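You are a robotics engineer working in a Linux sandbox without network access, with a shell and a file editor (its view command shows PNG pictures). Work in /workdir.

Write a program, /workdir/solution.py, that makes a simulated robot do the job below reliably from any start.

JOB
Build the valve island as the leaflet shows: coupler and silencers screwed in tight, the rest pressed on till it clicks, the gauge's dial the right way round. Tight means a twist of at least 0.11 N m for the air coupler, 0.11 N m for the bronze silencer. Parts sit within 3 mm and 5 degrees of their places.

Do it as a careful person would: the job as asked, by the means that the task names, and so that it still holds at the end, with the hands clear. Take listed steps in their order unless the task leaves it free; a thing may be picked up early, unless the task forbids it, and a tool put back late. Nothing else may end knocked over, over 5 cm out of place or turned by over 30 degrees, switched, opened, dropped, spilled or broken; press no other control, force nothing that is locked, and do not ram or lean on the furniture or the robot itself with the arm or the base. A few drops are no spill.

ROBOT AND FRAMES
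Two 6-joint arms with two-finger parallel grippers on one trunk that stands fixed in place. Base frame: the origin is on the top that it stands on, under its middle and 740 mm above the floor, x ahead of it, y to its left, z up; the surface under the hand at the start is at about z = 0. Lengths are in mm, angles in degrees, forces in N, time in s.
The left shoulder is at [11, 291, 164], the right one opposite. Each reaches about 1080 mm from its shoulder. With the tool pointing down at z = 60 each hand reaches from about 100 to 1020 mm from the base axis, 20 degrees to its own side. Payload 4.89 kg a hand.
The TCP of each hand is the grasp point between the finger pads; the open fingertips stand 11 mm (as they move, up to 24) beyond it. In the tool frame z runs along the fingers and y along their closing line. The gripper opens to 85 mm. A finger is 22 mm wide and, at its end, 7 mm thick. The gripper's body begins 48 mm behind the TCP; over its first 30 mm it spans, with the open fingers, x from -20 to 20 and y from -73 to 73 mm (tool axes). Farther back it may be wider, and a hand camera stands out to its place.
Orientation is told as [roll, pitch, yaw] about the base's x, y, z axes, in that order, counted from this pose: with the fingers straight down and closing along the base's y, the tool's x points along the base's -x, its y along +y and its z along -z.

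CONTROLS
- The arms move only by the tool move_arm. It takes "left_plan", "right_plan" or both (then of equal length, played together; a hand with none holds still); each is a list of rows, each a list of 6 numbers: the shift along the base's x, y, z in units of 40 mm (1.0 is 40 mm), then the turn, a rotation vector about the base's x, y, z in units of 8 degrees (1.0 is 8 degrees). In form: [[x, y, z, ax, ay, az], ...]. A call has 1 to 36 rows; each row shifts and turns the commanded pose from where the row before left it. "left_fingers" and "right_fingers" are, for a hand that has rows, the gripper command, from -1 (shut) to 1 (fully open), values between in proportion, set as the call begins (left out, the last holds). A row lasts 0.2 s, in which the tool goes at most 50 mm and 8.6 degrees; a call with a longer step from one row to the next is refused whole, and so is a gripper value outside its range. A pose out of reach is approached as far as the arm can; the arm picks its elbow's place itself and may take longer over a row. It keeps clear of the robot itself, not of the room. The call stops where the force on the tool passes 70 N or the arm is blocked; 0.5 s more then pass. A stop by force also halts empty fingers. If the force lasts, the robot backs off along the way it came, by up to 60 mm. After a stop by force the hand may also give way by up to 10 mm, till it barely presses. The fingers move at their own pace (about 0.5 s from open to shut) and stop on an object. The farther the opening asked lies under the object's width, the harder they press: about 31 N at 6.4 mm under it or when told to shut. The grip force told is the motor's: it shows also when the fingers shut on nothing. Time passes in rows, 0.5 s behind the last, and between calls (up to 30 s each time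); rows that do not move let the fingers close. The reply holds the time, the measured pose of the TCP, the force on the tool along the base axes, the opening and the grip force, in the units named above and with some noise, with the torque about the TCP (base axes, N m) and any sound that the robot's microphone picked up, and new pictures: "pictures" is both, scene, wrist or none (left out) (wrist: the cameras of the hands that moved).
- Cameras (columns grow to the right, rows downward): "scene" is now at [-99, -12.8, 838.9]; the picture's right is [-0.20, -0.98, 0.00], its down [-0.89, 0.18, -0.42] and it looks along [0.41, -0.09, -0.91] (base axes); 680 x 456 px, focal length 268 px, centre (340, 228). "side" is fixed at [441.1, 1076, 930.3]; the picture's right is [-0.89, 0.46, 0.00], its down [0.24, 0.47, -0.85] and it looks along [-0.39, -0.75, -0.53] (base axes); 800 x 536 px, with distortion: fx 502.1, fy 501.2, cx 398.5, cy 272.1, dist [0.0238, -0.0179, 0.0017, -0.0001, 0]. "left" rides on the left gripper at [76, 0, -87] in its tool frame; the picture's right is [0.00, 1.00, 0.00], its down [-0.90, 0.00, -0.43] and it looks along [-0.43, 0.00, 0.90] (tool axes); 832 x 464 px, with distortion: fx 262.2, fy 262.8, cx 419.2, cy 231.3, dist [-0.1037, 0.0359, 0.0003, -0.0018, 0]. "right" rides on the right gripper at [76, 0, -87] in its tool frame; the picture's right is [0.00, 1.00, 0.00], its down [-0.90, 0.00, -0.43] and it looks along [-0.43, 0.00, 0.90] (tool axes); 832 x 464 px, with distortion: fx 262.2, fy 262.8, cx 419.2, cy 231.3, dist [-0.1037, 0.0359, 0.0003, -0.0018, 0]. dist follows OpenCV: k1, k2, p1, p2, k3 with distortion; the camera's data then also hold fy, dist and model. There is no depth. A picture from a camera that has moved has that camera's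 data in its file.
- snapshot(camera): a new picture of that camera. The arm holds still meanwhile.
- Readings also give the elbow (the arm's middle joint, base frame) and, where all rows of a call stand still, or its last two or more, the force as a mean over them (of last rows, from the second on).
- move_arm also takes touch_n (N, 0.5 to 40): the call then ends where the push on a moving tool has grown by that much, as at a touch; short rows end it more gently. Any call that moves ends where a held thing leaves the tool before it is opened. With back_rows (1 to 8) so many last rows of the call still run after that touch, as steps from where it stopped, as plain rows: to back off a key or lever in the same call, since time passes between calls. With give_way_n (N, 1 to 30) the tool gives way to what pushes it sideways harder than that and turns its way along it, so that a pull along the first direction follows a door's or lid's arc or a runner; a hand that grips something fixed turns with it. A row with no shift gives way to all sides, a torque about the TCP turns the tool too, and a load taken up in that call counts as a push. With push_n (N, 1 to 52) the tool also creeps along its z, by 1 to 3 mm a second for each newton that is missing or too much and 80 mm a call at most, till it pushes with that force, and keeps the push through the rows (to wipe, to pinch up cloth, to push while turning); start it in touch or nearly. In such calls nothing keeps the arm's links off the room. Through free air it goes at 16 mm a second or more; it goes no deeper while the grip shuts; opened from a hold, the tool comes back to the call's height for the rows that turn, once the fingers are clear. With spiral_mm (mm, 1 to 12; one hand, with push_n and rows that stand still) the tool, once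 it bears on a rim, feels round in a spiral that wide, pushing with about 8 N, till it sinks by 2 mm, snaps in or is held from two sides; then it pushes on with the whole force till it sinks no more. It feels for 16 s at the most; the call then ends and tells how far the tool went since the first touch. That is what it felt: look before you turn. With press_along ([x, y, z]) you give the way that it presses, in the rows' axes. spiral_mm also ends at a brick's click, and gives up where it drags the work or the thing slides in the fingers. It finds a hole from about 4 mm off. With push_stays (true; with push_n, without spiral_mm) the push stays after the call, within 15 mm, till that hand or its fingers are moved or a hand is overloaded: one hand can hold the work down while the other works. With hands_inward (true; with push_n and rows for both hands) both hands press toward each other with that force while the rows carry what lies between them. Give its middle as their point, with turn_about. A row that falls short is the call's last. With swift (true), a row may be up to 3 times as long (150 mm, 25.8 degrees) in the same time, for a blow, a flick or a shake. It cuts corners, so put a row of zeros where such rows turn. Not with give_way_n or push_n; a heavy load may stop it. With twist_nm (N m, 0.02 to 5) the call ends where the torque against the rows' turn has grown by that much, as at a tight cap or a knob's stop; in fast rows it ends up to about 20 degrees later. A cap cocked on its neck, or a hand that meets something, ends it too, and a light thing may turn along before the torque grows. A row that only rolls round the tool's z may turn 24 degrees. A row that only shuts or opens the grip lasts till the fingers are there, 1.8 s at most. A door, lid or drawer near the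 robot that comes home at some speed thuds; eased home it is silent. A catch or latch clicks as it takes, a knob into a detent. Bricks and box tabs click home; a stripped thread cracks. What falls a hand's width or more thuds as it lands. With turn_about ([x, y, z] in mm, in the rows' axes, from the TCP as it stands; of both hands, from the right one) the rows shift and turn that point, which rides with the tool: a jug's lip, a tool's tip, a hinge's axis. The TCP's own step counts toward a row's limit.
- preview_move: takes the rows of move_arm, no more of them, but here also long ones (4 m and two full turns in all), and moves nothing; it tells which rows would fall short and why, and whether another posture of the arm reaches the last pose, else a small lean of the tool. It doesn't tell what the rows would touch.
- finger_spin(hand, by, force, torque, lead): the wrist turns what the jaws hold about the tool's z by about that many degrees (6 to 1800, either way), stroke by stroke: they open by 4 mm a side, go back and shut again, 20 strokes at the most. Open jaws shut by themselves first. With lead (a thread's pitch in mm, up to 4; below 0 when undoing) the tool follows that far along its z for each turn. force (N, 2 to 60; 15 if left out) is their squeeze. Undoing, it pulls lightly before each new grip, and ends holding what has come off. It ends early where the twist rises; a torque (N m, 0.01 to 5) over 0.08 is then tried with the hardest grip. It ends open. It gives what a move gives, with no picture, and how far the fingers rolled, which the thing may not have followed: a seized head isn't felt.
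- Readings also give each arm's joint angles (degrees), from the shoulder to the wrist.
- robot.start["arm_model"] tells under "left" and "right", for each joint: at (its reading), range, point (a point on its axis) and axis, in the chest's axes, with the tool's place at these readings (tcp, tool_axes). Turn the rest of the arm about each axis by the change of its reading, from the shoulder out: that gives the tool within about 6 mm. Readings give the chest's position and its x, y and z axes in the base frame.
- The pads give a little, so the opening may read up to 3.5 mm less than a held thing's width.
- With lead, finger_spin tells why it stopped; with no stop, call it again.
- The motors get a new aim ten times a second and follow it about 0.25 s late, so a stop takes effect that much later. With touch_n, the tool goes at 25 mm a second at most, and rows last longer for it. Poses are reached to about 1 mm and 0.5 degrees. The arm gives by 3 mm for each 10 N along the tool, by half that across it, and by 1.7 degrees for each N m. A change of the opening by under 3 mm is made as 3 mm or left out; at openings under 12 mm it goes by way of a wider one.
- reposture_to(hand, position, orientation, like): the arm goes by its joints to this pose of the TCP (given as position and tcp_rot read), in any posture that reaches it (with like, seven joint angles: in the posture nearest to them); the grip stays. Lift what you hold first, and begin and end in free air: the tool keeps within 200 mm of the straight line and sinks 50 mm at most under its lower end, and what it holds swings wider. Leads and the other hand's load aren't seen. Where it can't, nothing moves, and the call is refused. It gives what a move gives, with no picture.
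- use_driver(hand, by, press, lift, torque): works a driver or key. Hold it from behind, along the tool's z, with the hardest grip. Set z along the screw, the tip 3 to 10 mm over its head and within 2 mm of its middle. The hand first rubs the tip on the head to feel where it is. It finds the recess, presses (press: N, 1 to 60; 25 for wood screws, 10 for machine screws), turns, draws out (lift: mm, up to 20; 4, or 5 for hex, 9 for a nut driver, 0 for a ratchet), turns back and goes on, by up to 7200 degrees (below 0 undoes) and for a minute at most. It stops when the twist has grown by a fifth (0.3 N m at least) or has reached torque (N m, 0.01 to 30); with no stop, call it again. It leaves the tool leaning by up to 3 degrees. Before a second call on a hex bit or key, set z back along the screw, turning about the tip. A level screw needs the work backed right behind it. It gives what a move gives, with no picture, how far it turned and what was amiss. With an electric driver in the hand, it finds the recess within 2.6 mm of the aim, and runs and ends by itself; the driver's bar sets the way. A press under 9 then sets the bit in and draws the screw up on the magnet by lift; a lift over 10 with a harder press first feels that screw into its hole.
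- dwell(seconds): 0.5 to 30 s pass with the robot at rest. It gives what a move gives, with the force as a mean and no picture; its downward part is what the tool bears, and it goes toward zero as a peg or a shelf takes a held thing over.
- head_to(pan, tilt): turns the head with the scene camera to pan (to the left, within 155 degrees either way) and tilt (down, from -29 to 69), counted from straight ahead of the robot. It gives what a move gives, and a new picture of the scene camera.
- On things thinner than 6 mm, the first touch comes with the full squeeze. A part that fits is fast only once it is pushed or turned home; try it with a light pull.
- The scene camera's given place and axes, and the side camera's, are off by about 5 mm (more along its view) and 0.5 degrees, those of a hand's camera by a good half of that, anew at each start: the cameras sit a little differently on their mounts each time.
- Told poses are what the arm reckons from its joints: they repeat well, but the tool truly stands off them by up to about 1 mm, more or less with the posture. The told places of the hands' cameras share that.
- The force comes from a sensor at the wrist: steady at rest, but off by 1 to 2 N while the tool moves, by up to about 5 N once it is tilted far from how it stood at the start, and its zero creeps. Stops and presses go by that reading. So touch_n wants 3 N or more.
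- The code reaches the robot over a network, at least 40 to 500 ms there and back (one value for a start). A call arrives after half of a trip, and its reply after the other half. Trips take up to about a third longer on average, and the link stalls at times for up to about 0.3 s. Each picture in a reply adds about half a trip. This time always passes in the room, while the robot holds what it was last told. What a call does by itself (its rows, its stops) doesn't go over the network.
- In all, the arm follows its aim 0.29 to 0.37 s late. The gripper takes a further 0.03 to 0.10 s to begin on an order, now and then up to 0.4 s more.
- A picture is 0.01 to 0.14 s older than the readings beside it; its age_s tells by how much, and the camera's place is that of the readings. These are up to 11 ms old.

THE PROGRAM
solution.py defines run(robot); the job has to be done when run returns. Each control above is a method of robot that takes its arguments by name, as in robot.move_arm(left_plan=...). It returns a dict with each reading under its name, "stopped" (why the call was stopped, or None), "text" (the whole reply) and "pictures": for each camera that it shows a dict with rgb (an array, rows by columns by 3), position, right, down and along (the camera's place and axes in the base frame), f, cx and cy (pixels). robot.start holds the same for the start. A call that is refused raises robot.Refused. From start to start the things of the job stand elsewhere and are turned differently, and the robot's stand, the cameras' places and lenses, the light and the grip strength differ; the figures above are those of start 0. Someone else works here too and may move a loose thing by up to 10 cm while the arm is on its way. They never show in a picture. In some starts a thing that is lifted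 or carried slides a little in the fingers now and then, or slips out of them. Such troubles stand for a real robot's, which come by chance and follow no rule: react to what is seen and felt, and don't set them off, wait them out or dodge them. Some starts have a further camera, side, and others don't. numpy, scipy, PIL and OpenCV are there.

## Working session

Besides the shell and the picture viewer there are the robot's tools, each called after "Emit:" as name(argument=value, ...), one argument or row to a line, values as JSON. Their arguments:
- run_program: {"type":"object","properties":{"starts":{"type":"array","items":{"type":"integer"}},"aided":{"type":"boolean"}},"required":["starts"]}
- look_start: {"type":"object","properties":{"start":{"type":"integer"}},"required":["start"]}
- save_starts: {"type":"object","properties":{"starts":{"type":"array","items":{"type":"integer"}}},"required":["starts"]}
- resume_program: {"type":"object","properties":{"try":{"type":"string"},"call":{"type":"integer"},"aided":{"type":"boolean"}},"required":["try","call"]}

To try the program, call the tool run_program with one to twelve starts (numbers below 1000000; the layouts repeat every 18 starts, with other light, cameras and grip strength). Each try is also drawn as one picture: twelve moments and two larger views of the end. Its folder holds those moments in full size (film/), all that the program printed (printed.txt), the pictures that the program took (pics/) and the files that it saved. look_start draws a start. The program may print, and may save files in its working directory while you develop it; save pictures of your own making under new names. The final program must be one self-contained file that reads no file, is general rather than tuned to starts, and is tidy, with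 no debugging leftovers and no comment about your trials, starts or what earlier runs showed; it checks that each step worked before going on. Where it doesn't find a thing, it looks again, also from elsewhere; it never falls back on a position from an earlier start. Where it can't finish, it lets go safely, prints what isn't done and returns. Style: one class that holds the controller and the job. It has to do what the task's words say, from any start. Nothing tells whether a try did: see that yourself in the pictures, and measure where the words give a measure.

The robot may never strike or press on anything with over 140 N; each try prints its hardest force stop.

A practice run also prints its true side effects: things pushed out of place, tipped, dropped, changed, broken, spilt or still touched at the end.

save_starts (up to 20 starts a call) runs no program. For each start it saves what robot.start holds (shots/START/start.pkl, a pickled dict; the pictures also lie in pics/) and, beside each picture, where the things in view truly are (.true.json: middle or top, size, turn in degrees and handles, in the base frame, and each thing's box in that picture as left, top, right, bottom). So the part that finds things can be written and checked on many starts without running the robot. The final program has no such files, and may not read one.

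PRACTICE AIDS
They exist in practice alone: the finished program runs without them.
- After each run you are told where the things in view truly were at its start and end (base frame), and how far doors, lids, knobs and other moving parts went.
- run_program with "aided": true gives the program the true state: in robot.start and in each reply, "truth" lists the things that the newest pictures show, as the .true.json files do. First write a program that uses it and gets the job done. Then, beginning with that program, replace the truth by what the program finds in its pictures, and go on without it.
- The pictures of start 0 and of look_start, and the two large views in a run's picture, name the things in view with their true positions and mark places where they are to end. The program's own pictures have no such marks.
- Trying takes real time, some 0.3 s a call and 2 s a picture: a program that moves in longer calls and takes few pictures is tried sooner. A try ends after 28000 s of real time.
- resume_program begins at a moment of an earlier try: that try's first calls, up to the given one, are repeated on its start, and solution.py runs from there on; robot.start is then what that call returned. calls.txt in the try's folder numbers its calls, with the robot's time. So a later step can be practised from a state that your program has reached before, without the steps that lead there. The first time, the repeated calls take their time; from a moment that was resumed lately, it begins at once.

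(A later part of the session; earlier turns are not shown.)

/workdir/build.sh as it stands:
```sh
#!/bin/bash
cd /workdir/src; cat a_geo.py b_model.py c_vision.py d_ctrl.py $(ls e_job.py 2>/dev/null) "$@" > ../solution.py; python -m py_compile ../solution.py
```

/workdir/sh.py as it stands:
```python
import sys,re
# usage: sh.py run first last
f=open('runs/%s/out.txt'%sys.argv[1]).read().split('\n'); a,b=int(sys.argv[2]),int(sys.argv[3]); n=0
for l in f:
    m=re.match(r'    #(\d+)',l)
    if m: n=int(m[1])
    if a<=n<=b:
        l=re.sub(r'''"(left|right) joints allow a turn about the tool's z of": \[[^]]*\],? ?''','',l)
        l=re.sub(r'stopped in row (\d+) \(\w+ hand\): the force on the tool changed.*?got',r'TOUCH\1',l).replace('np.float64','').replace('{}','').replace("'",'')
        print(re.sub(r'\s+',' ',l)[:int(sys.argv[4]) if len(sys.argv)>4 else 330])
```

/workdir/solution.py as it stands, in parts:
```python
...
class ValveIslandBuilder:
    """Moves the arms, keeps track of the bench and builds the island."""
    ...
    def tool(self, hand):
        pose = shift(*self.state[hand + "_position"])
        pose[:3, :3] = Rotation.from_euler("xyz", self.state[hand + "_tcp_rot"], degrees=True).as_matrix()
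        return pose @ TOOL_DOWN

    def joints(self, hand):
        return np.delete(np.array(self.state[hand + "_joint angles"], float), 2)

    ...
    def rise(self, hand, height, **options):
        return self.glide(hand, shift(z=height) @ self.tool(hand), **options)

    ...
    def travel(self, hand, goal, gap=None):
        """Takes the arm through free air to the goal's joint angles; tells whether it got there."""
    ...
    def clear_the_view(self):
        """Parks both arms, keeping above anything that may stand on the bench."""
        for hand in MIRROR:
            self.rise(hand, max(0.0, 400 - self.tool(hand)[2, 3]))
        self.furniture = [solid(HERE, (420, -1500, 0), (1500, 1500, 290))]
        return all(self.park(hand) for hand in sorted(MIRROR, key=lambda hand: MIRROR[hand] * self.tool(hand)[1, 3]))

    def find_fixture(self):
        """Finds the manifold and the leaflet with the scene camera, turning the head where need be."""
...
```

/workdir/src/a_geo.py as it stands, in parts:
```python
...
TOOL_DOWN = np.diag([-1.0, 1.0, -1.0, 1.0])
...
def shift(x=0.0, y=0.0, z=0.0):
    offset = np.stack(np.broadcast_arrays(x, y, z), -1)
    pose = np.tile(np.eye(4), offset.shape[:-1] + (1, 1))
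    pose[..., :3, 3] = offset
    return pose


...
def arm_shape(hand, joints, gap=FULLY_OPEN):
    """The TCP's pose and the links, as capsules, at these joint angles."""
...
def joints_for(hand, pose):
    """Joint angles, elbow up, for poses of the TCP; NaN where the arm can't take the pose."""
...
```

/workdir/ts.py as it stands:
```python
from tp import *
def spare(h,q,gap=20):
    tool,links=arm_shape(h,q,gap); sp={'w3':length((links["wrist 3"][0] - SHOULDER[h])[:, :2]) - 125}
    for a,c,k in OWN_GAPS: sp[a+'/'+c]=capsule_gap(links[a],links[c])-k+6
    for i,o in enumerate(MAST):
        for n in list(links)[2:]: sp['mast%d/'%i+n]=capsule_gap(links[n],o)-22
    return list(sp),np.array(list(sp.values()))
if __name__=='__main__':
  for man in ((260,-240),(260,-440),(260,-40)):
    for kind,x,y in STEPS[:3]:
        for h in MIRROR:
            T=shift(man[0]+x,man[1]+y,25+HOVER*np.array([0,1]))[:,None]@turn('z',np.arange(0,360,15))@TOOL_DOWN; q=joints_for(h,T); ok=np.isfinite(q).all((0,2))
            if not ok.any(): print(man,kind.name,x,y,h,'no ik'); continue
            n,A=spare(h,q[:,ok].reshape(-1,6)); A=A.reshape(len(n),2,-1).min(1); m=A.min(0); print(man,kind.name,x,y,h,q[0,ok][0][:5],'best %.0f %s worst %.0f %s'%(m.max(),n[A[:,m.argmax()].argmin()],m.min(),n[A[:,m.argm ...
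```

```bash
cd /workdir; python - <<'E'
import re
for s in (0,1,7,11):
    print('==',s); kind=''
    for l in open('runs/012_start%d/out.txt'%s):
        m=re.match(r'\d+ > do_step (\w+)',l)
        if m: kind=m[1]
        m=re.search(r'FINAL',l)
        if m: pl=re.search(r' w(\d+).*place\[([^]]*)\] lean(\d+)',l); 
        if 'spiral' in l or "d[0. 0. 4.]" in l or (re.search('TOUCH|changed by as much',l) and "'touch_n': 4" in l):
            p=np=[float(x) for x in re.search(r'-> p\[([^]]*)\]',l)[1].split()]; P=[float(x) for x in pl[2].split()]
            d=[round(a-b,1) for a,b in zip(p,P)]; F=re.search(r' F\[([^]]*)\]',l)[1].split()[2]
            h=re.search(r"'heard': '([^']*)'",l); w=re.search(r"first touch': (\[[^]]*\])",l); why=re.search(r'hand\): ([^;]*)',l)
            if 'spiral' in l: print('  | spi',d,F,h and h[1],'' if why and 'sank and' in why[1] else why and why[1],end='')
            elif "d[0. 0. 4.]" in l: print(' | pull',d[2],h[1] if h else '',end='')
            else: print('\n',l.split()[0],kind,'w'+pl[1],'l'+pl[3],'touch',d[2],h[1] if h else '',end='')
    print()
E
python sh.py 012_start0 372 384 260
```

```text
== 0

 #115 coupler w22 l0 touch 3.0 
 #136 silencer w20 l0 touch 6.0   | spi [-1.7, 0.8, 6.2] 0.8 None 
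 #181 silencer w20 l0 touch 5.3 
 #224 orange w24 l0 touch 7.3   | spi [0.3, -0.1, -0.4] 0.6 snap  | pull -0.4 
 #273 blue w64 l0 touch 8.6   | spi [-1.0, 0.7, 0.8] -7.2 snap  | pull 8.9 pop  | spi [0.0, 0.5, -2.6] 1.3 snap  | pull -1.7 
 #318 green w24 l15 touch 9.5   | spi [-0.1, 1.0, -0.4] 1. snap  | pull -0.4 
 #362 blue w64 l0 touch 9.1   | spi [-0.5, 1.0, 0.4] -8. snap  | pull 8.4 pop  | spi [-0.2, 1.1, -1.7] 3.3 snap  | pull -1.6 
 #388 green w64 l0 touch -25.6 
 #410 green w64 l0 touch 9.0   | spi [-0.1, -1.2, -0.2] -9.5 snap  | pull 8.3 pop  | spi [-0.3, -1.0, -1.7] 1. snap  | pull -1.7 
 #501 fitting w16 l0 touch 1.1   | spi [1.6, 1.7, -6.3] 1.2 snap  | pull -6.3 
 #547 fitting w16 l0 touch 4.7   | spi [1.5, -0.3, -6.0] 1.1 snap  | pull -6.0 
 #613 fitting w16 l0 touch 0.0   | spi [-0.1, 0.7, -6.4] 1.9 snap  | pull -6.4 
 #673 fitting w16 l0 touch 5.9   | spi [-0.6, 1.2, 0.8] -0.3 None  | pull 5.1   | spi [-0.2, 0.4, -6.2] 1.4 snap  | pull -6.2 
 #777 fitting w16 l0 touch 1.3   | spi [-0.5, 0.6, -6.0] 1. snap  | pull -6.0 
 #801 gauge w33 l0 touch 8.3   | spi [-0.9, -0.9, -0.5] 0. snap  | pull -0.5 
== 1

 #91 coupler w22 l0 touch 3.2 
 #131 silencer w20 l0 touch 4.3 
 #199 silencer w20 l0 touch 7.4   | spi [0.9, 0.2, 7.2] 1. None 
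 #244 orange w24 l0 touch 8.9   | spi [-0.8, 0.6, -0.1] 1.3 snap  | pull -0.1 
 #289 blue w64 l0 touch 8.4   | spi [0.6, 0.0, 0.7] -0.2 snap  | pull 0.7 
 #335 green w64 l0 touch 13.3   | spi [0.7, 1.6, 4.6] 2.6 snap  | pull 4.6 
 #478 blue w64 l0 touch 9.8   | spi [0.8, -0.2, 0.5] -0.4 snap  | pull 0.6 
 #543 green w64 l0 touch 12.1   | spi [0.8, -0.2, 3.7] 1.4 snap  | pull 3.8 
 #589 fitting w16 l0 touch 9.0   | spi [1.0, -0.4, 0.2] 0.2 None  | pull 4.4   | spi [1.2, -0.8, -4.9] 0.8 snap  | pull -4.8 
 #659 fitting w16 l0 touch 2.2 
 #726 fitting w16 l0 touch 1.4   | spi [1.3, -0.5, -5.0] 0.4 snap  | pull -5.0 
 #772 fitting w16 l0 touch 9.1   | spi [-0.3, -0.7, -4.9] 1.3 snap  | pull -4.9 
== 7

 #112 coupler w22 l0 touch 3.4 
 #155 silencer w20 l0 touch 4.6 
 #224 silencer w20 l0 touch 5.7   | spi [-0.2, -0.2, 6.0] 0.1 None 
 #269 orange w24 l0 touch 11.8   | spi [-0.6, 0.4, 3.6] 3. snap  | pull 3.6 
 #374 blue w64 l0 touch 8.8   | spi [-0.2, 0.0, 0.1] 1. snap  | pull 0.1 
 #420 green w64 l0 touch 8.6   | spi [-0.7, 1.8, 1.8] -7.5 snap  | pull 7.2 pop  | spi [-0.3, 2.5, 0.2] 0.9 snap  | pull 0.2 
 #487 blue w64 l0 touch 8.8   | spi [-0.2, 0.0, 0.1] 4.7 snap  | pull 0.2 
 #534 green w64 l0 touch 9.1   | spi [-0.2, -0.4, 0.6] 1.3 snap  | pull 0.6 
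 #603 fitting w16 l0 touch 2.1   | spi [-1.2, -0.3, 1.2] 1. None  | pull 5.3   | spi [-0.4, 0.7, -5.6] -2.1 snap  | pull -5.6 
 #673 fitting w16 l0 touch 0.8   | spi [-1.3, 0.4, -1.1] -2.8 snap  | pull -1.1 
 #744 fitting w16 l8 touch 9.3   | spi [-0.1, -0.9, 1.2] 2.8 None  | pull 4.9   | spi [-0.1, -0.5, -4.0] 1.3 snap  | pull -3.9 
 #810 fitting w16 l0 touch 10.2   | spi [-0.8, 0.8, -5.6] 1. snap  | pull -5.6 
 #935 fitting w16 l8 touch 1.8   | spi [-0.6, 0.3, 0.7] 0. None  | pull 4.7   | spi [0.1, 0.5, -3.9] 0.2 snap  | pull -3.9 
 #962 gauge w33 l0 touch 9.5   | spi [-0.4, 0.3, -0.2] 1.7 snap  | pull -0.2 
== 11

 #110 coupler w22 l0 touch 4.9   | spi [-0.5, 0.2, 4.8] 0.4 None 
 #158 silencer w20 l0 touch 6.8   | spi [0.0, -0.4, 6.9] 0.5 None 
 #204 silencer w20 l0 touch 6.0   | spi [0.3, -0.5, 6.4] 1. None 
 #327 orange w24 l0 touch 9.7   | spi [1.1, -0.3, 0.3] 3.3 snap  | pull 0.3 
 #410 blue w64 l0 touch 8.4   | spi [-0.2, 0.4, 0.0] 0.8 snap  | pull 0.1 
 #455 green w64 l15 touch 8.6   | spi [-0.1, 1.2, 0.0] 0.9 snap  | pull 0.0 
 #523 blue w64 l15 touch 9.0   | spi [-0.3, -0.1, 0.3] 0. snap  | pull 0.3 
 #629 green w24 l8 touch 13.2   | spi [-0.3, -0.8, 4.6] 0.6 snap  | pull 4.7 
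 #675 fitting w16 l15 touch 1.6   | spi [0.7, -0.5, -1.9] 2.1 snap  | pull -1.2 pop
 #785 fitting w16 l8 touch 2.4   | spi [-0.8, 0.3, 0.6] 0.2 None  | pull 5.1   | spi [0.1, 0.4, -3.8] 0.1 snap  | pull -3.8 
 #905 fitting w16 l15 touch 2.0   | spi [1.4, -0.3, -1.6] 0.7 snap  | pull -1.6 
 #951 fitting w16 l15 touch 1.6   | spi [1.2, -0.2, -2.2] 1.1 snap  | pull -2.2 
 #372 1117 move r n19 d[-28.6 88.9 10.5] {right_fingers: 1.0} -> p[199.3 342.4 98.5] r[ -0.2 -11.6 90.2] F[ 0.2 -0.3 -0.4] g85.3 
 #373 snap
1117 inspect = <green valve [198.7 304.5 12. ] t90 y173 L0.82> (cpu 1.0, #373)
 truth green valve [(green solenoid valve, array([ 0.7, -0.5, 0. ]))]
1117 plan = [green valve right w64 gap79 cost60 pick[198.3 301.3 22.4] lean45 place[260.2 261.3 29.3] lean45 grip[ -0. -10.4 28.8] ] (cpu 0.8, #373)
 #374 1122 move r n7 d[ -0.5 -41.5 -21.9] {right_fingers: (0.86)} -> p[198.6 300.7 76.9] r[ 0. -45. 82.6] F[-0.2 -0.6 -1.7] g79.3 
 #375 1124 move r n1 d[-0.3 0.6 0.5] -> p[198.7 301.6 76.8] r[ 0.1 -44.9 82.6] F[-0.2 0.1 -1.1] g79.3 
 #376 1125 move r n1 d[-0.4 -0.3 0.6] -> p[198.7 301.6 77.5] r[ 0.1 -44.9 82.6] F[-0.3 -0.7 -1.1] g79.3 
 #377 1126 move r n1 d[-0.4 -0.3 -0.1] -> p[197.7 300.8 77.5] r[ 0.1 -44.9 82.6] F[-0.3 -1. -1.6] g79.3 
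 #378 1130 move r n3 d[ 0.6 0.5 -55.1] {touch_n: 6} -> p[198.3 302.9 28.5] r[ -0.2 -45.6 82.4] F[-0.8 -1. -2. ] g79.3 {the right forearm leant on something, up to 60 N: , hardest press of base, trunk or arm so far: 59 N}
 #379 1132 move r n1 d[-0. -1.6 -6.1] -> p[196. 295.4 36.7] r[ -0.4 -45.7 82.7] F[-0.6 -0.6 -1.6] g79.3 stopped in row 1 (right hand): the arm was blocked (forearm on something outside); the commanded pose is now the measured one {the right forearm leant on so
 #380 1133 move r n1 d[ 2.3 5.9 -14.3] -> p[198.1 300.2 24.5] r[ -0.4 -45.2 82.7] F[-0.6 -0.8 -0.7] g79.3 {the right forearm leant on something, up to 61 N: , hardest press of base, trunk or arm so far: 81 N, stops so far: 1}
 #381 1135 move r n1 d[ 0.2 1.1 -2.1] -> p[195.1 291.1 32.6] r[ -0.4 -45.2 82.6] F[-0.6 -0.4 -1.7] g79.3 stopped in row 1 (right hand): the arm was blocked (forearm on something outside); the commanded pose is now the measured one {the right forearm leant on s
 #382 1138 move r n2 d[0. 0. 0.] {right_fingers: -1.0} -> p[195.3 290.9 32.9] r[ -0.4 -45.3 82.6] F[-0.3 -0.8 1.2] g64.0 {hardest press of base, trunk or arm so far: 81 N, stops so far: 2}
 #383 1140 move r n3 d[ 0. 0. 55.] -> p[195. 290.9 86.9] r[ -0.4 -45.1 82.6] F[-0.4 -0.6 -3. ] g64.0 {hardest press of base, trunk or arm so far: 81 N, stops so far: 2}
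1140 pick = True (cpu 0.0, #383)
 #384 1145 move r n19 d[ 64.7 -30. -3.1] -> p[260. 261.3 83.9] r[-0.3 44.9 9.8] F[-2.9 1. 0.5] g64.0 {hardest press of base, trunk or arm so far: 81 N, stops so far: 2}
```

```bash
cd /workdir; for s in 0 1 7 11; do python sh.py 012_start$s 0 2000 900 | grep ' fing ' | sed -E 's/n1 d.*torque: 0.2\}//' | cut -c1-200; done; python - <<'E'
from ts import *
np.set_printoptions(precision=1)
for p,r in (([198.3,302.9,28.5],[-0.2,-45.6,82.4]),([198.3,301.3,22.4],[0,-45,82.6]),([198.7,301.6,77],[0,-45,82.6])):
    T=shift(*p); T[:3,:3]=Rotation.from_euler('xyz',r,degrees=True).as_matrix(); T=T@TOOL_DOWN
    q=joints_for('right',T); n,A=spare('right',q,79); o=np.argsort(A)[:3]; print(q,[(n[i],round(A[i],1)) for i in o])
    L=arm_shape('right',q)[1]
    for k in ('elbow','forearm','wrist 1','wrist 2','wrist 3'): print('  ',k,L[k])
E
```

```text
 #116 350 fing l  -> p[276.3 58.8 65.4] r[ -0.2 -0.2 -135.6] F[ 0.6 0. -0.1] g32.5 the twist at the wrist rose to the torque asked for {fingers rolled: 1021.0, strokes: 8}
 #138 464 fing l  -> p[ 278.3 -237.6 68. ] r[ 0.4 0.2 151.1] F[0.4 0.2 0.3] g29.1 {fingers rolled: 1080.0, strokes: 7}
 #139 484 fing l  -> p[ 278.3 -237.6 68.1] r[ -0.1 -0.4 -52.9] F[0.4 0.7 0.1] g28.9 the twist at the wrist rose to the torque asked for {fingers rolled: 12.0, strokes: 2}
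 #182 651 fing r  -> p[ 343.9 -237.8 68. ] r[0. 0.8 9.4] F[0.3 0.4 0.3] g28.9 the twist at the wrist rose to the torque asked for {fingers rolled: 1085.0, strokes: 8}
 #92 277 fing r  -> p[276.1 158. 65.6] r[ 0.2 1. 48.2] F[-0.2 0.5 0.1] g36.4 the twist at the wrist rose to the torque asked for {fingers rolled: 1084.0, strokes: 8}
 #132 422 fing r  -> p[ 278. -138.3 67.2] r[ -0.4 0.6 -120.1] F[-0.5 -0.2 0. ] g28.8 {fingers rolled: 1020.0, strokes: 7}
 #133 444 fing r  -> p[ 277.8 -138.5 67. ] r[ 0.2 -0.2 59.2] F[ 0. 0. -0.3] g29.2 the twist at the wrist rose to the torque asked for {fingers rolled: 39.0, strokes: 2}
 #201 635 fing r  -> p[ 344.1 -138.2 71.2] r[ -0.3 0.5 -130.6] F[-0.3 0.3 -0.2] g28.8 {fingers rolled: 1030.0, strokes: 7}
 #202 656 fing r  -> p[ 344. -138.2 70.8] r[ 0.2 -0.2 57.7] F[-0.2 -0.1 -0.3] g28.8 the twist at the wrist rose to the torque asked for {fingers rolled: 39.0, strokes: 2}
 #113 281 fing r  -> p[226.4 -92. 65.3] r[ 0.4 -0.3 -1.3] F[-0.3 0.1 0. ] g36.0 the twist at the wrist rose to the torque asked for {fingers rolled: 1100.0, strokes: 8}
 #156 418 fing l  -> p[ 227. -388.1 71.5] r[ 0. 0. 45.1] F[-0.2 0. -0.2] g28.8 {fingers rolled: 270.0, strokes: 9}
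 #157 484 fing l  -> p[ 226.9 -388.2 70.5] r[-0.1 0. 45.9] F[-0.2 0. -0.3] g28.8 {fingers rolled: 280.0, strokes: 9}
 #158 546 fing l  -> p[ 227. -388.1 69.2] r[ 0. 0.1 45.9] F[-0.4 0.7 0.1] g28.8 {fingers rolled: 280.0, strokes: 9}
 #159 617 fing l  -> p[ 226.9 -388.4 68.2] r[ 0.2 0.1 65.9] F[-0.5 0. -0.3] g28.8 the twist at the wrist rose to the torque asked for {fingers rolled: 246.0, strokes: 10}
 #226 808 fing r  -> p[ 294. -387.6 67.9] r[ 0. 1. -90.] F[0. 0.1 0.5] g28.8 the twist at the wrist rose to the torque asked for {fingers rolled: 1066.0, strokes: 8}
 #112 293 fing l  -> p[ 225.9 -291.6 66.9] r[ 0.1 0.4 145.5] F[ 0.5 -0.4 -0.7] g31.9 {fingers rolled: 920.0, strokes: 6}
 #113 316 fing l  -> p[ 226.1 -291.8 66.4] r[ 0.2 0. -136.8] F[ 0. -0.7 -0.9] g32.3 the twist at the wrist rose to the torque asked for {fingers rolled: 131.0, strokes: 3}
 #160 471 fing r  -> p[ 227.7 -588.8 68.1] r[ 0.6 -0.3 -90.6] F[-0.4 -0.2 0.3] g28.8 the twist at the wrist rose to the torque asked for {fingers rolled: 1081.0, strokes: 8}
 #206 611 fing r  -> p[ 293.9 -587.6 67.8] r[ 0.4 0.3 139.7] F[-0.6 0.2 0.2] g29.2 {fingers rolled: 1060.0, strokes: 7}
 #207 632 fing r  -> p[ 293.9 -587.6 68.2] r[ -0.1 -0.5 -66.6] F[-0.3 -0.3 0.2] g28.8 the twist at the wrist rose to the torque asked for {fingers rolled: 9.0, strokes: 2}Traceback (most recent call last):
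  File "<stdin>", line 5, in <module>
  File "/workdir/ts.py", line 3, in spare
    tool,links=arm_shape(h,q,gap); sp={'w3':length((links["wrist 3"][0] - SHOULDER[h])[:, :2]) - 125}
                                                   ~~~~~~~~~~~~~~~~~~~~~~~~~~~~~~~~~~~^^^^^^^
IndexError: too many indices for array: array is 1-dimensional, but 2 were indexed
```

```bash
cd /workdir; python - <<'E'
from ts import *
np.set_printoptions(precision=1)
for p,r in (([198.3,302.9,28.5],[-0.2,-45.6,82.4]),([196,295.4,36.7],[-0.4,-45.7,82.7]),([198.1,300.2,24.5],[-0.4,-45.2,82.7]),([198.3,301.3,22.4],[0,-45,82.6]),([198.7,301.6,77],[0,-45,82.6])):
    T=shift(*p); T[:3,:3]=Rotation.from_euler('xyz',r,degrees=True).as_matrix(); T=T@TOOL_DOWN
    q=joints_for('right',T[None]); n,A=spare('right',q,79); A=A[:,0]; o=np.argsort(A)[:3]; print(q,[(n[i],round(A[i],1)) for i in o])
    L=arm_shape('right',q[0])[1]
for k in ('elbow','forearm','wrist 1','wrist 2','wrist 3'): print('  ',k,L[k])
E
ls runs/012_start0/film runs/012_start0/pics | head -30
```

```text
[[ 64.5  43.2 108.7 196.1  77.5 -12.7]] [('mast1/wrist 2', np.float64(18.6)), ('mast1/wrist 1', np.float64(27.1)), ('mast2/elbow', np.float64(44.1))]
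[[ 64.4  41.7 110.2 196.2  77.4 -13. ]] [('mast1/wrist 2', np.float64(16.1)), ('mast1/wrist 1', np.float64(24.7)), ('mast2/elbow', np.float64(47.7))]
[[ 64.4  43.3 109.  196.2  77.5 -13.1]] [('mast1/wrist 2', np.float64(16.5)), ('mast1/wrist 1', np.float64(24.9)), ('mast2/elbow', np.float64(44.1))]
[[ 64.3  43.6 108.7 195.9  77.2 -13.1]] [('mast1/wrist 2', np.float64(17.9)), ('mast1/wrist 1', np.float64(26.2)), ('mast2/elbow', np.float64(44.1))]
[[ 64.3  36.9 108.9 189.4  77.2 -13.1]] [('mast1/wrist 2', np.float64(46.4)), ('mast1/wrist 1', np.float64(55.7)), ('mast2/elbow', np.float64(59.1))]
   elbow (array([ 146.3, -178.1,  503.7]), array([  38.2, -126.1,  503.7]), 55)
   forearm (array([ 166.8, -181.7,  495.4]), array([259.7,  11.5, 179.3]), 38)
   wrist 1 (array([277.7,   2.9, 179.3]), array([145.2,  66.6, 179.3]), 40)
   wrist 2 (array([142.1,  60. , 172.4]), array([179.8, 138.4, 255. ]), 40)
   wrist 3 (array([174.8, 117.9, 262.3]), array([190. , 235. , 144.2]), 40)
runs/012_start0/film:
00_0s.png
01_38s.png
02_96s.png
03_149s.png
04_243s.png
05_464s.png
06_765s.png
07_1047s.png
08_1294s.png
09_1518s.png
10_1870s.png
11_2141s.png

runs/012_start0/pics:
000_left.json
000_left.png
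000_right.json
000_right.png
000_scene.json
000_scene.png
000_side.json
000_side.png
007_scene.json
007_scene.png
010_left.json
010_left.png
012_left.json
012_left.png
015_left.json
```

```bash
cd /workdir; python - <<'E'
from ts import *
np.set_printoptions(precision=1)
L=arm_shape('right',np.array([64.5,43.2,108.7,196.1,77.5,-12.7]))[1]
for k in ('elbow','forearm','wrist 1','wrist 2','wrist 3'): print('  ',k,L[k])
E
sed -n 376,383p runs/012_start0/calls.txt | cut -c1-200; ls runs/012_start0/pics | sed -n 1,400p | grep -E '^3[5-9].*png'
```

```text
   elbow (array([ 160.9, -145.8,  473.8]), array([ 52.6, -94.1, 473.8]), 55)
   forearm (array([ 181. , -150.1,  465. ]), array([258.4,  12.3, 128. ]), 38)
   wrist 1 (array([276.5,   3.6, 128. ]), array([143.8,  66.9, 128. ]), 40)
   wrist 2 (array([140.7,  60.5, 121. ]), array([177.7, 138.1, 204.7]), 40)
   wrist 3 (array([172.7, 117.5, 211.7]), array([189. , 235.6,  94.8]), 40)
376 1125.0 s move_arm
377 1126.4 s move_arm
378 1129.8 s move_arm
379 1132.0 s move_arm
380 1133.4 s move_arm
381 1135.3 s move_arm
382 1137.7 s move_arm
383 1139.5 s move_arm
350_right.png
370_right.png
372_right.png
391_right.png
393_right.png
```

View /workdir/runs/012_start0/film/07_1047s.png

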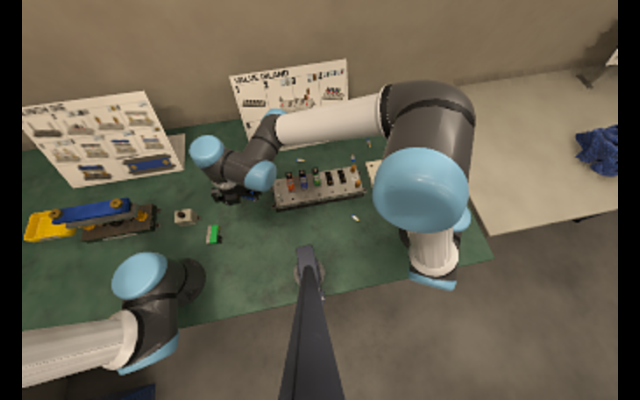

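```bash
cd /workdir; rm -rf runs/012_start*/pics/*_{left,right}.json.bak; cat > src/x_arm.py <<'E'

def run(robot):
    np.set_printoptions(suppress=True,precision=1)
    b=ValveIslandBuilder(robot); b.clear_the_view(); b.find_fixture()
    def down(T,n):
        print('arrive',b.travel('right',joints_for('right',T),79))
        for k in range(n):
            b.rise('right',-3)
            w=arm_shape('right',b.joints('right'))[1]['forearm']
            hit=[k for k in b.state if 'leant' in k or 'out of reach' in k]
            if hit or b.state['stopped']: break
        print(b.tool('right')[:3,3],'wrist1',w[1],'fore',(w[1]-w[0])/382,hit,b.state['stopped'])
        b.rise('right',80)
    T=shift(198.3,301.3,70); T[:3,:3]=Rotation.from_euler('xyz',[0,-45,82.6],degrees=True).as_matrix(); T=T@TOOL_DOWN
    down(T,16)
    # tool level, wrist 1 over the manifold's top
    for q0,raised,bent in ((40,38,130),(46,45,112)):
        q=np.array([q0,raised,bent,raised+bent+75,90,0.]); T,L=arm_shape('right',q); print(L['forearm'][1],L['wrist 2'])
        down(shift(z=135-L['forearm'][1][2])@T,28)
E
./build.sh x_arm.py; python - <<'E'
exec(open('solution.py').read())
for q0,raised,bent in ((40,38,130),(46,45,112)):
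    q=np.array([q0,raised,bent,raised+bent+75,90,0.]); T,L=arm_shape('right',q); print(T[:3,3],L['forearm'][1],L['wrist 2'][0],joints_for('right',shift(z=135-L['forearm'][1][2])@T))
E
```

```text
[435.63304397  70.11812542 149.42908451] [ 318.37439024 -194.06029342  115.4707108 ] [234.7576949  -98.4363059  105.81145253] [ 40.          34.64928636 130.34072451 239.99001088  90.
   0.        ]
[459.12421706 186.20580205 137.64085317] [370.12208266 -88.78228665 103.68247945] [276.96801986  -2.42246201  94.02322119] [ 46.          40.85817719 112.51973065 228.37790784  90.
   0.        ]
```

```bash
cd /workdir; python - <<'E'
s=open('src/x_arm.py').read()
s=s[:s.index('    for q0,raised')]+'''    for w in ((285,-165),(300,50)):
        f=least_squares(lambda x:arm_shape('right',[x[0],x[1],x[2],0,90,0])[1]['forearm'][1]-[*w,130],[45,40,120]).x
        q=np.array([*f,f[1]+f[2]+80,90,0.]); T,L=arm_shape('right',q); print(q,T[:3,3],L['forearm'][1],L['wrist 2'][0])
        down(T,26)
'''
open('src/x_arm.py','w').write(s)
E
./build.sh x_arm.py
```

```text
(no output)
```

Emit:
run_program(
  starts=[0],
)

```text
start 0: the program ran to its end; ended at 85 s after 46 calls; force stops 0; side effects: none; picture: runs/013_start0/film.png
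truly, at the start (base frame, mm): air coupler middle [323.0, -284.0, 11.0], turned -114.0 degrees; bronze silencer middle [362.0, -370.0, 34.0], turned 90.0 degrees; bronze silencer middle [416.0, -442.0, 10.0], turned -100.0 degrees; orange solenoid valve middle [469.0, 284.0, 12.0], turned 149.0 degrees; blue solenoid valve middle [173.0, 204.0, 12.0], turned -28.0 degrees; green solenoid valve middle [198.0, 305.0, 12.0], turned -121.0 degrees; blue solenoid valve middle [297.0, 220.0, 12.0], turned 127.0 degrees; green solenoid valve middle [436.0, 116.0, 12.0], turned 88.0 degrees; push-in fitting middle [452.0, -46.0, 8.0], turned -101.0 degrees; push-in fitting middle [424.0, -262.0, 8.0], turned -7.0 degrees; push-in fitting middle [480.0, -349.0, 8.0], turned -180.0 degrees; push-in fitting middle [160.0, -204.0, 8.0], turned -142.0 degrees; push-in fitting middle [349.0, -506.0, 8.0], turned 113.0 degrees; pressure gauge middle [300.0, -417.0, 28.0], turned -90.0 degrees; leaflet middle [618.0, -62.0, 133.0], turned -88.0 degrees
truly, at the end (base frame, mm): air coupler middle [323.0, -284.0, 11.0], turned -114.0 degrees; bronze silencer middle [362.0, -370.0, 34.0], turned 90.0 degrees; bronze silencer middle [416.0, -442.0, 10.0], turned -100.0 degrees; orange solenoid valve middle [469.0, 284.0, 12.0], turned 149.0 degrees; blue solenoid valve middle [173.0, 203.0, 12.0], turned -28.0 degrees; green solenoid valve middle [198.0, 305.0, 12.0], turned -121.0 degrees; blue solenoid valve middle [297.0, 220.0, 12.0], turned 127.0 degrees; green solenoid valve middle [436.0, 116.0, 12.0], turned 88.0 degrees; push-in fitting middle [452.0, -46.0, 8.0], turned -101.0 degrees; push-in fitting middle [424.0, -262.0, 8.0], turned -7.0 degrees; push-in fitting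 middle [480.0, -349.0, 8.0], turned -180.0 degrees; push-in fitting middle [160.0, -204.0, 8.0], turned -142.0 degrees; push-in fitting middle [349.0, -506.0, 8.0], turned 113.0 degrees; pressure gauge middle [300.0, -417.0, 28.0], turned -90.0 degrees; burnt punch middle [280.0, 405.0, 35.0], turned 90.0 degrees; thumb nut middle [310.0, 552.0, 151.0], turned -90.0 degrees
arrive True
[197.8 301.4  23.6] wrist1 [258.2  13.8 130.3] fore [ 0.2  0.4 -0.9] [] None
[ 47.4  35.4 130.8 246.1  90.    0. ] [364.6 109.2 186.5] [ 285. -165.  130.] [190.3 -80.3 120.2]
arrive True
[363.4 108.4 175.2] wrist1 [ 284.1 -165.9  116.3] fore [ 0.1  0.1 -1. ] ['the right forearm leant on something, up to 83 N'] stopped in row 1 (right hand): the arm was blocked (forearm on something outside); the commanded pose is now the measured one
[ 62.2  46.7  99.4 226.1  90.    0. ] [307.  335.4 186.5] [300.  50. 130.] [186.9 107.7 120.2]
arrive True
[306.4 335.9 160.7] wrist1 [299.4  51.  103.4] fore [ 0.2  0.5 -0.9] ['the right forearm leant on something, up to 42 N'] None
```

```bash
cd /workdir; cat > src/x_arm.py <<'E'

def run(robot):
    np.set_printoptions(suppress=True,precision=2)
    b=ValveIslandBuilder(robot); b.clear_the_view(); b.find_fixture()
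    def pts(q):
        T,L=arm_shape('right',q); w2=L['wrist 1'][1]; wa=(L['wrist 2'][1]-L['wrist 2'][0])/120
        return dict(w1=L['forearm'][1],w2=w2,w3=w2+100*wa,wa=wa,z=T[:3,2],fore=(L['forearm'][1]-L['forearm'][0])/382),T
    for name,xy,pitch,swung,z0 in (('w2',(285,-20),-90,90,140),('w2',(285,-20),-45,90,135),('w3',(290,-160),90,90,125),('w3',(290,-160),100,60,125),('w3',(290,-160),60,40,140),('w1',(285,10),-80,90,135),('w1',(275,0),-60,90,135)):
        Q=lambda x:np.array([x[0],x[1],x[2],x[1]+x[2]-pitch,swung,0])
        q=Q(least_squares(lambda x:pts(Q(x))[0][name]-[*xy,z0],[35,40,120]).x)
        best=max((np.array([*q[:5],r]) for r in (-160,-90,0,90)),key=lambda q:pts(q)[1][2,0]); 
        print(name,pitch,swung,best,'arrive',b.travel('right',best,30))
        if np.abs(b.joints('right')-best).max()>4: continue
        for k in range(32):
            b.rise('right',-2.5)
            hit=[k for k in b.state if 'leant' in k or 'out of reach' in k]
            if hit or b.state['stopped']: break
        print('   ',pts(b.joints('right'))[0],hit,(b.state['stopped'] or '')[:70])
        b.rise('right',100)
E
./build.sh x_arm.py
```

```text
(no output)
```

Emit:
run_program(
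  starts=[0],
)

```text
start 0: the program ran to its end; ended at 169 s after 93 calls; force stops 1, the hardest at 72 N; side effects: none; picture: runs/014_start0/film.png
truly, at the start (base frame, mm): air coupler middle [323.0, -284.0, 11.0], turned -114.0 degrees; bronze silencer middle [362.0, -370.0, 34.0], turned 90.0 degrees; bronze silencer middle [416.0, -442.0, 10.0], turned -100.0 degrees; orange solenoid valve middle [469.0, 284.0, 12.0], turned 149.0 degrees; blue solenoid valve middle [173.0, 204.0, 12.0], turned -28.0 degrees; green solenoid valve middle [198.0, 305.0, 12.0], turned -121.0 degrees; blue solenoid valve middle [297.0, 220.0, 12.0], turned 127.0 degrees; green solenoid valve middle [436.0, 116.0, 12.0], turned 88.0 degrees; push-in fitting middle [452.0, -46.0, 8.0], turned -101.0 degrees; push-in fitting middle [424.0, -262.0, 8.0], turned -7.0 degrees; push-in fitting middle [480.0, -349.0, 8.0], turned -180.0 degrees; push-in fitting middle [160.0, -204.0, 8.0], turned -142.0 degrees; push-in fitting middle [349.0, -506.0, 8.0], turned 113.0 degrees; pressure gauge middle [300.0, -417.0, 28.0], turned -90.0 degrees; leaflet middle [618.0, -62.0, 133.0], turned -88.0 degrees
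truly, at the end (base frame, mm): air coupler middle [323.0, -284.0, 11.0], turned -114.0 degrees; bronze silencer middle [362.0, -370.0, 34.0], turned 90.0 degrees; bronze silencer middle [416.0, -442.0, 10.0], turned -100.0 degrees; orange solenoid valve middle [469.0, 284.0, 12.0], turned 149.0 degrees; blue solenoid valve middle [173.0, 204.0, 12.0], turned -28.0 degrees; green solenoid valve middle [198.0, 305.0, 12.0], turned -121.0 degrees; blue solenoid valve middle [297.0, 220.0, 12.0], turned 127.0 degrees; green solenoid valve middle [425.0, 110.0, 12.0], turned 93.0 degrees; push-in fitting middle [452.0, -46.0, 8.0], turned -101.0 degrees; push-in fitting middle [424.0, -262.0, 8.0], turned -7.0 degrees; push-in fitting middle [480.0, -349.0, 8.0], turned -180.0 degrees; push-in fitting middle [160.0, -204.0, 8.0], turned -142.0 degrees; push-in fitting middle [349.0, -506.0, 8.0], turned 113.0 degrees; pressure gauge middle [300.0, -417.0, 28.0], turned -90.0 degrees; burnt punch middle [280.0, 405.0, 35.0], turned 90.0 degrees; thumb nut middle [310.0, 552.0, 151.0], turned -90.0 degrees
w2 -90 90 [  43.67   39.24  115.04  244.28   90.   -160.  ] arrive True
    {'w1': array([ 372.32, -111.86,  103.46]), 'w2': array([284.58, -20.04, 103.46]), 'w3': array([284.71, -19.92, 203.46]), 'wa': array([0., 0., 1.]), 'z': array([ 0.72,  0.69, -0.  ]), 'fore': array([ 0.26,  0.25, -0.93])} ['the right forearm leant on something, up to 12 N'] 
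w2 -45 90 [  43.67   39.91  114.99  199.9    90.   -160.  ] arrive True
    {'w1': array([ 375.73, -103.2 ,  126.25]), 'w2': array([287.19, -12.15, 126.25]), 'w3': array([338.76,  38.  , 195.72]), 'wa': array([0.52, 0.5 , 0.69]), 'z': array([ 0.53,  0.45, -0.72]), 'fore': array([ 0.3 ,  0.29, -0.91])} [] stopped in row 1 (right hand): the force on the tool passed its limit 
w3 90 90 [ 25.8   17.95 133.18  61.14  90.     0.  ] arrive False
w3 100 60 [ 25.8   19.73 130.59  50.32  60.     0.  ] arrive True
    {'w1': array([ 361.16, -267.95,  177.03]), 'w2': array([ 306.29, -153.41,  177.03]), 'w3': array([ 290.63, -160.92,   78.55]), 'wa': array([-0.16, -0.08, -0.98]), 'z': array([-0.99,  0.08,  0.15]), 'fore': array([ 0.33,  0.16, -0.93])} ['the right wrist leant on something, up to 55 N'] 
w3 60 40 [ 25.8   13.1  140.57  93.67  40.     0.  ] arrive False
w1 -80 90 [  61.55   43.    107.1   230.1    90.   -160.  ] arrive True
    {'w1': array([285.38,   9.76, 108.35]), 'w2': array([173.77,  70.36, 108.35]), 'w3': array([181.81,  85.17, 206.92]), 'wa': array([0.08, 0.15, 0.99]), 'z': array([ 0.47,  0.87, -0.17]), 'fore': array([ 0.22,  0.4 , -0.89])} ['the right forearm leant on something, up to 36 N'] 
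w1 -60 90 [  62.04   42.07  109.44  211.5    90.   -160.  ] arrive True
    {'w1': array([275.65,   0.5 , 103.71]), 'w2': array([163.52,  60.12, 103.71]), 'w3': array([186.92, 104.13, 190.4 ]), 'wa': array([0.23, 0.44, 0.87]), 'z': array([ 0.41,  0.77, -0.5 ]), 'fore': array([ 0.2 ,  0.37, -0.91])} ['the right forearm leant on something, up to 11 N']
```

```bash
cd /workdir; rm -rf runs/013_start0/pics runs/014_start0/pics; python sh.py 012_start1 366 380 250 | grep -v snap; echo ...; python sh.py 012_start1 443 462 250| grep -v snap
```

```text
 #366 1005 move r n22 d[ 40. 16.6 -20. ] {right_fingers: (0.86)} -> p[132.6 201.4 77.1] r[-0.3 44.8 51.7] F[-1.1 1.7 -0.1] g79.2 
 #367 1007 move r n1 d[-1.5 0.8 0.3] -> p[130.4 202.9 77.3] r[ 0.5 45.1 52.3] F[-0.6 1.8 -0.4] g79.2 
 #368 1008 move r n1 d[ 0.7 -0.7 0.1] -> p[131.7 201.7 78.1] r[-0.1 44.8 52.4] F[-0.7 1.8 -0.4] g79.2 
 #369 1009 move r n1 d[-0.6 0.5 -0.7] -> p[130.4 201.8 77. ] r[-0.5 45.3 51.6] F[-0.9 1.7 -0.3] g79.2 
 #370 1012 move r n3 d[ 0.7 0.4 -54.6] {touch_n: 6} -> p[131.4 202.5 22.7] r[-0.1 44.9 51.9] F[-0.9 1.7 0.2] g79.2 
 #371 1014 move r n1 d[-0.3 -0.3 -0.3] -> p[131.4 202.5 22.6] r[ 0.5 45.1 52.3] F[-0.9 1.9 0.1] g79.2 
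 #372 1015 move r n1 d[-0.3 -0.3 -0.2] -> p[131.4 202.4 22.4] r[-0.2 44.9 51.8] F[-0.6 2.2 0.3] g79.2 
 #373 1016 move r n1 d[-0.3 -0.2 -0. ] -> p[130.2 201.6 22.6] r[-0.1 44.9 52.4] F[-0.8 2.1 -0.3] g79.2 
 #374 1018 move r n2 d[0. 0. 0.] {right_fingers: -1.0} -> p[130.4 202. 22.8] r[-0.2 45. 52.3] F[-1.3 1.5 2.6] g64.0 
 #375 1020 move r n3 d[ 0. 0. 55.] -> p[130.6 202. 76.9] r[-0.2 45. 52.2] F[-0.5 2.5 -0.3] g0.0 stopped in row 3 (right hand): the held thing left the tool; the commanded pose is now the measured one {stopped in row 3 (right hand): the held thing lef
 #376 1022 move r n2 d[0. 0. 0.] {right_fingers: (0.86)} -> p[130.4 201.7 76.9] r[-0.3 45.2 52.2] F[-0.6 2. -0.5] g79.2 
 #377 1024 move r n3 d[ 0. 0. 55.] -> p[130.1 201.6 131.7] r[-0.3 45.1 52.2] F[-1. 2.1 -0.5] g79.2 
1024 pick = False (cpu 0.1, #377)
 #378 1030 move r n26 d[ 107.2 -564.7 90.9] {right_fingers: 1.0} -> p[ 238.2 -362.7 222.9] r[-0.1 0. 0. ] F[-0.6 0. -0.3] g85.2 
 #380 1033 move r n5 d[185.7 -36.3 0. ] {right_fingers: 1.0} -> p[ 423.8 -398.9 222.4] r[ -0.2 0.3 -30. ] F[-0.4 0.2 -0.4] g85.2 
...
1160 inspect = <blue valve [128.8 199.9 25.5] t0 y-101 L0.66> (cpu 0.8, #443)
 truth blue valve [(blue solenoid valve, array([-1.2, -0.1, -0.5]))]
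1160 plan = [blue valve right w64 gap79 cost16 pick[128.8 199.9 29.1] lean0 place[329.3 -40.4 64.9] lean0 grip[ 0. 0. 29.1] FINAL] (cpu 0.1, #443)
 #444 1165 move r n13 d[-14.4 -44.8 -20.5] {right_fingers: (0.86)} -> p[129.3 199.5 83.8] r[ 0. -0.2 -10.8] F[-0.6 0.3 0. ] g79.2 
 #445 1166 move r n1 d[-0.5 0.4 0.3] -> p[128.7 200.9 84. ] r[ 0. -0.2 -10.7] F[0.1 0.1 0.3] g79.2 
 #446 1167 move r n1 d[ 0.1 -1. 0.1] -> p[128.5 199.9 84.1] r[ 0. -0.1 -10.2] F[0. 0.6 0. ] g79.2 
 #447 1168 move r n1 d[ 0.3 -0. 0. ] -> p[128.4 199.9 84. ] r[ 0. 0.4 -10.7] F[0.1 0.4 0. ] g79.2 
 #448 1172 move r n3 d[ 0.4 -0. -54.9] {touch_n: 6} -> p[129. 199.2 29.4] r[ 0. -0.1 -10.7] F[-0.3 0. 0.2] g79.2 
 #449 1173 move r n1 d[-0.2 0.7 -0.3] -> p[129.3 200.4 29.2] r[ 0. -0.1 -10.2] F[-0.4 0. 0.1] g79.2 
 #450 1174 move r n1 d[-0.5 -0.5 -0.1] -> p[129.1 199.4 29.3] r[ 0. -0.1 -10.7] F[-0.1 0.1 0. ] g79.2 
 #451 1175 move r n1 d[-0.3 0.5 -0.2] -> p[128.4 200.4 29.1] r[ 0. -0.1 -10.7] F[ 0. 0.1 -0.1] g79.2 
 #452 1178 move r n2 d[0. 0. 0.] {right_fingers: -1.0} -> p[128.3 200.5 29.3] r[ 0. -0.1 -10.7] F[-0.1 -1.1 2.9] g64.0 
 #453 1179 move r n3 d[ 0. 0. 55.] -> p[128.1 200.3 84. ] r[ 0. -0.1 -10.7] F[ 0. -0.1 -2. ] g64.0 
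1179 pick = True (cpu 0.0, #453)
 #454 1181 move r n16 d[ 201.3 -241. 35.9] -> p[194.5 153.8 107. ] r[ 0.1 0.3 12.8] F[-0.3 0. 0.1] g0.0 stopped in row 4 (right hand): the held thing left the tool; the commanded pose is now the measured one {stopped in row 4 (right hand): the held t
1181 fit = False (cpu 0.1, #454)
1181 > inspect [194.5 153.8 0. ]
 #455 1182 move r n3 d[ 39.5 23.1 106.3] {right_fingers: 1.0} -> p[234. 177. 213.2] r[ 0.2 0.2 29.8] F[-0.3 -0.3 -0.5] g84.8 
 #457 1185 move r n5 d[ 6. 20.8 -5. ] {right_fingers: 1.0} -> p[239.8 198.1 208.7] r[-11.9 -0.3 0.1] F[-0.5 0.1 -0.4] g84.8 
1185 inspect = <blue valve [131.2 190.7 25.5] t0 y-84 L0.57> <fitting [172.3 -20.1 8. ] t90 y-101 L0.63> <fitting [214.5 65.4 8. ] t90 y84 L0.71> (cpu 0.9, #458)
 truth blue valve [(blue solenoid valve, array([-0.8, -0.3, -0.5]))]
 truth fitting [(push-in fitting, array([-0.7, -0.1, -0. ]))]
 truth fitting [(push-in fitting, array([-0.5, -0.6, -0. ]))]
1185 recover = None (cpu 0.9, #458)
1185 choose = <blue valve [131.2 190.7 25.5] t0 y-84 L0.57> (cpu 0.0, #458)
1185 plan = [blue valve right w64 gap79 cost17 pick[131.2 190.7 29.1] lean0 place[329.3 -40.4 64.9] lean0 grip[ 0. 0. 29.1] FINAL] (cpu 0.2, #458)
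1185 > inspect [131.2 190.7 25.5] right
 #459 1189 move r n4 d[ -49.7 -7.4 -110.8] {right_fingers: 1.0} -> p[190.3 190.6 97.2] r[-0.3 0.2 0.2] F[-0.2 0.1 0.1] g84.8 
 #461 1194 move r n19 d[-90.4 29.8 10.1] {right_fingers: 1.0} -> p[100.3 220.1 107.4] r[ 6.1 -10.3 149.5] F[0.6 0.3 0.3] g84.8 
1194 inspect = <blue valve [130.9 190.1 25.5] t0 y-84 L0.66> (cpu 0.7, #462)
 truth blue valve [(blue solenoid valve, array([-1.1, -0.9, -0.5]))]
1194 plan = [blue valve right w64 gap79 cost16 pick[130.9 190.1 29.1] lean0 place[329.3 -40.4 64.9] lean0 grip[ 0. 0. 29.1] FINAL] (cpu 0.1, #462)
```

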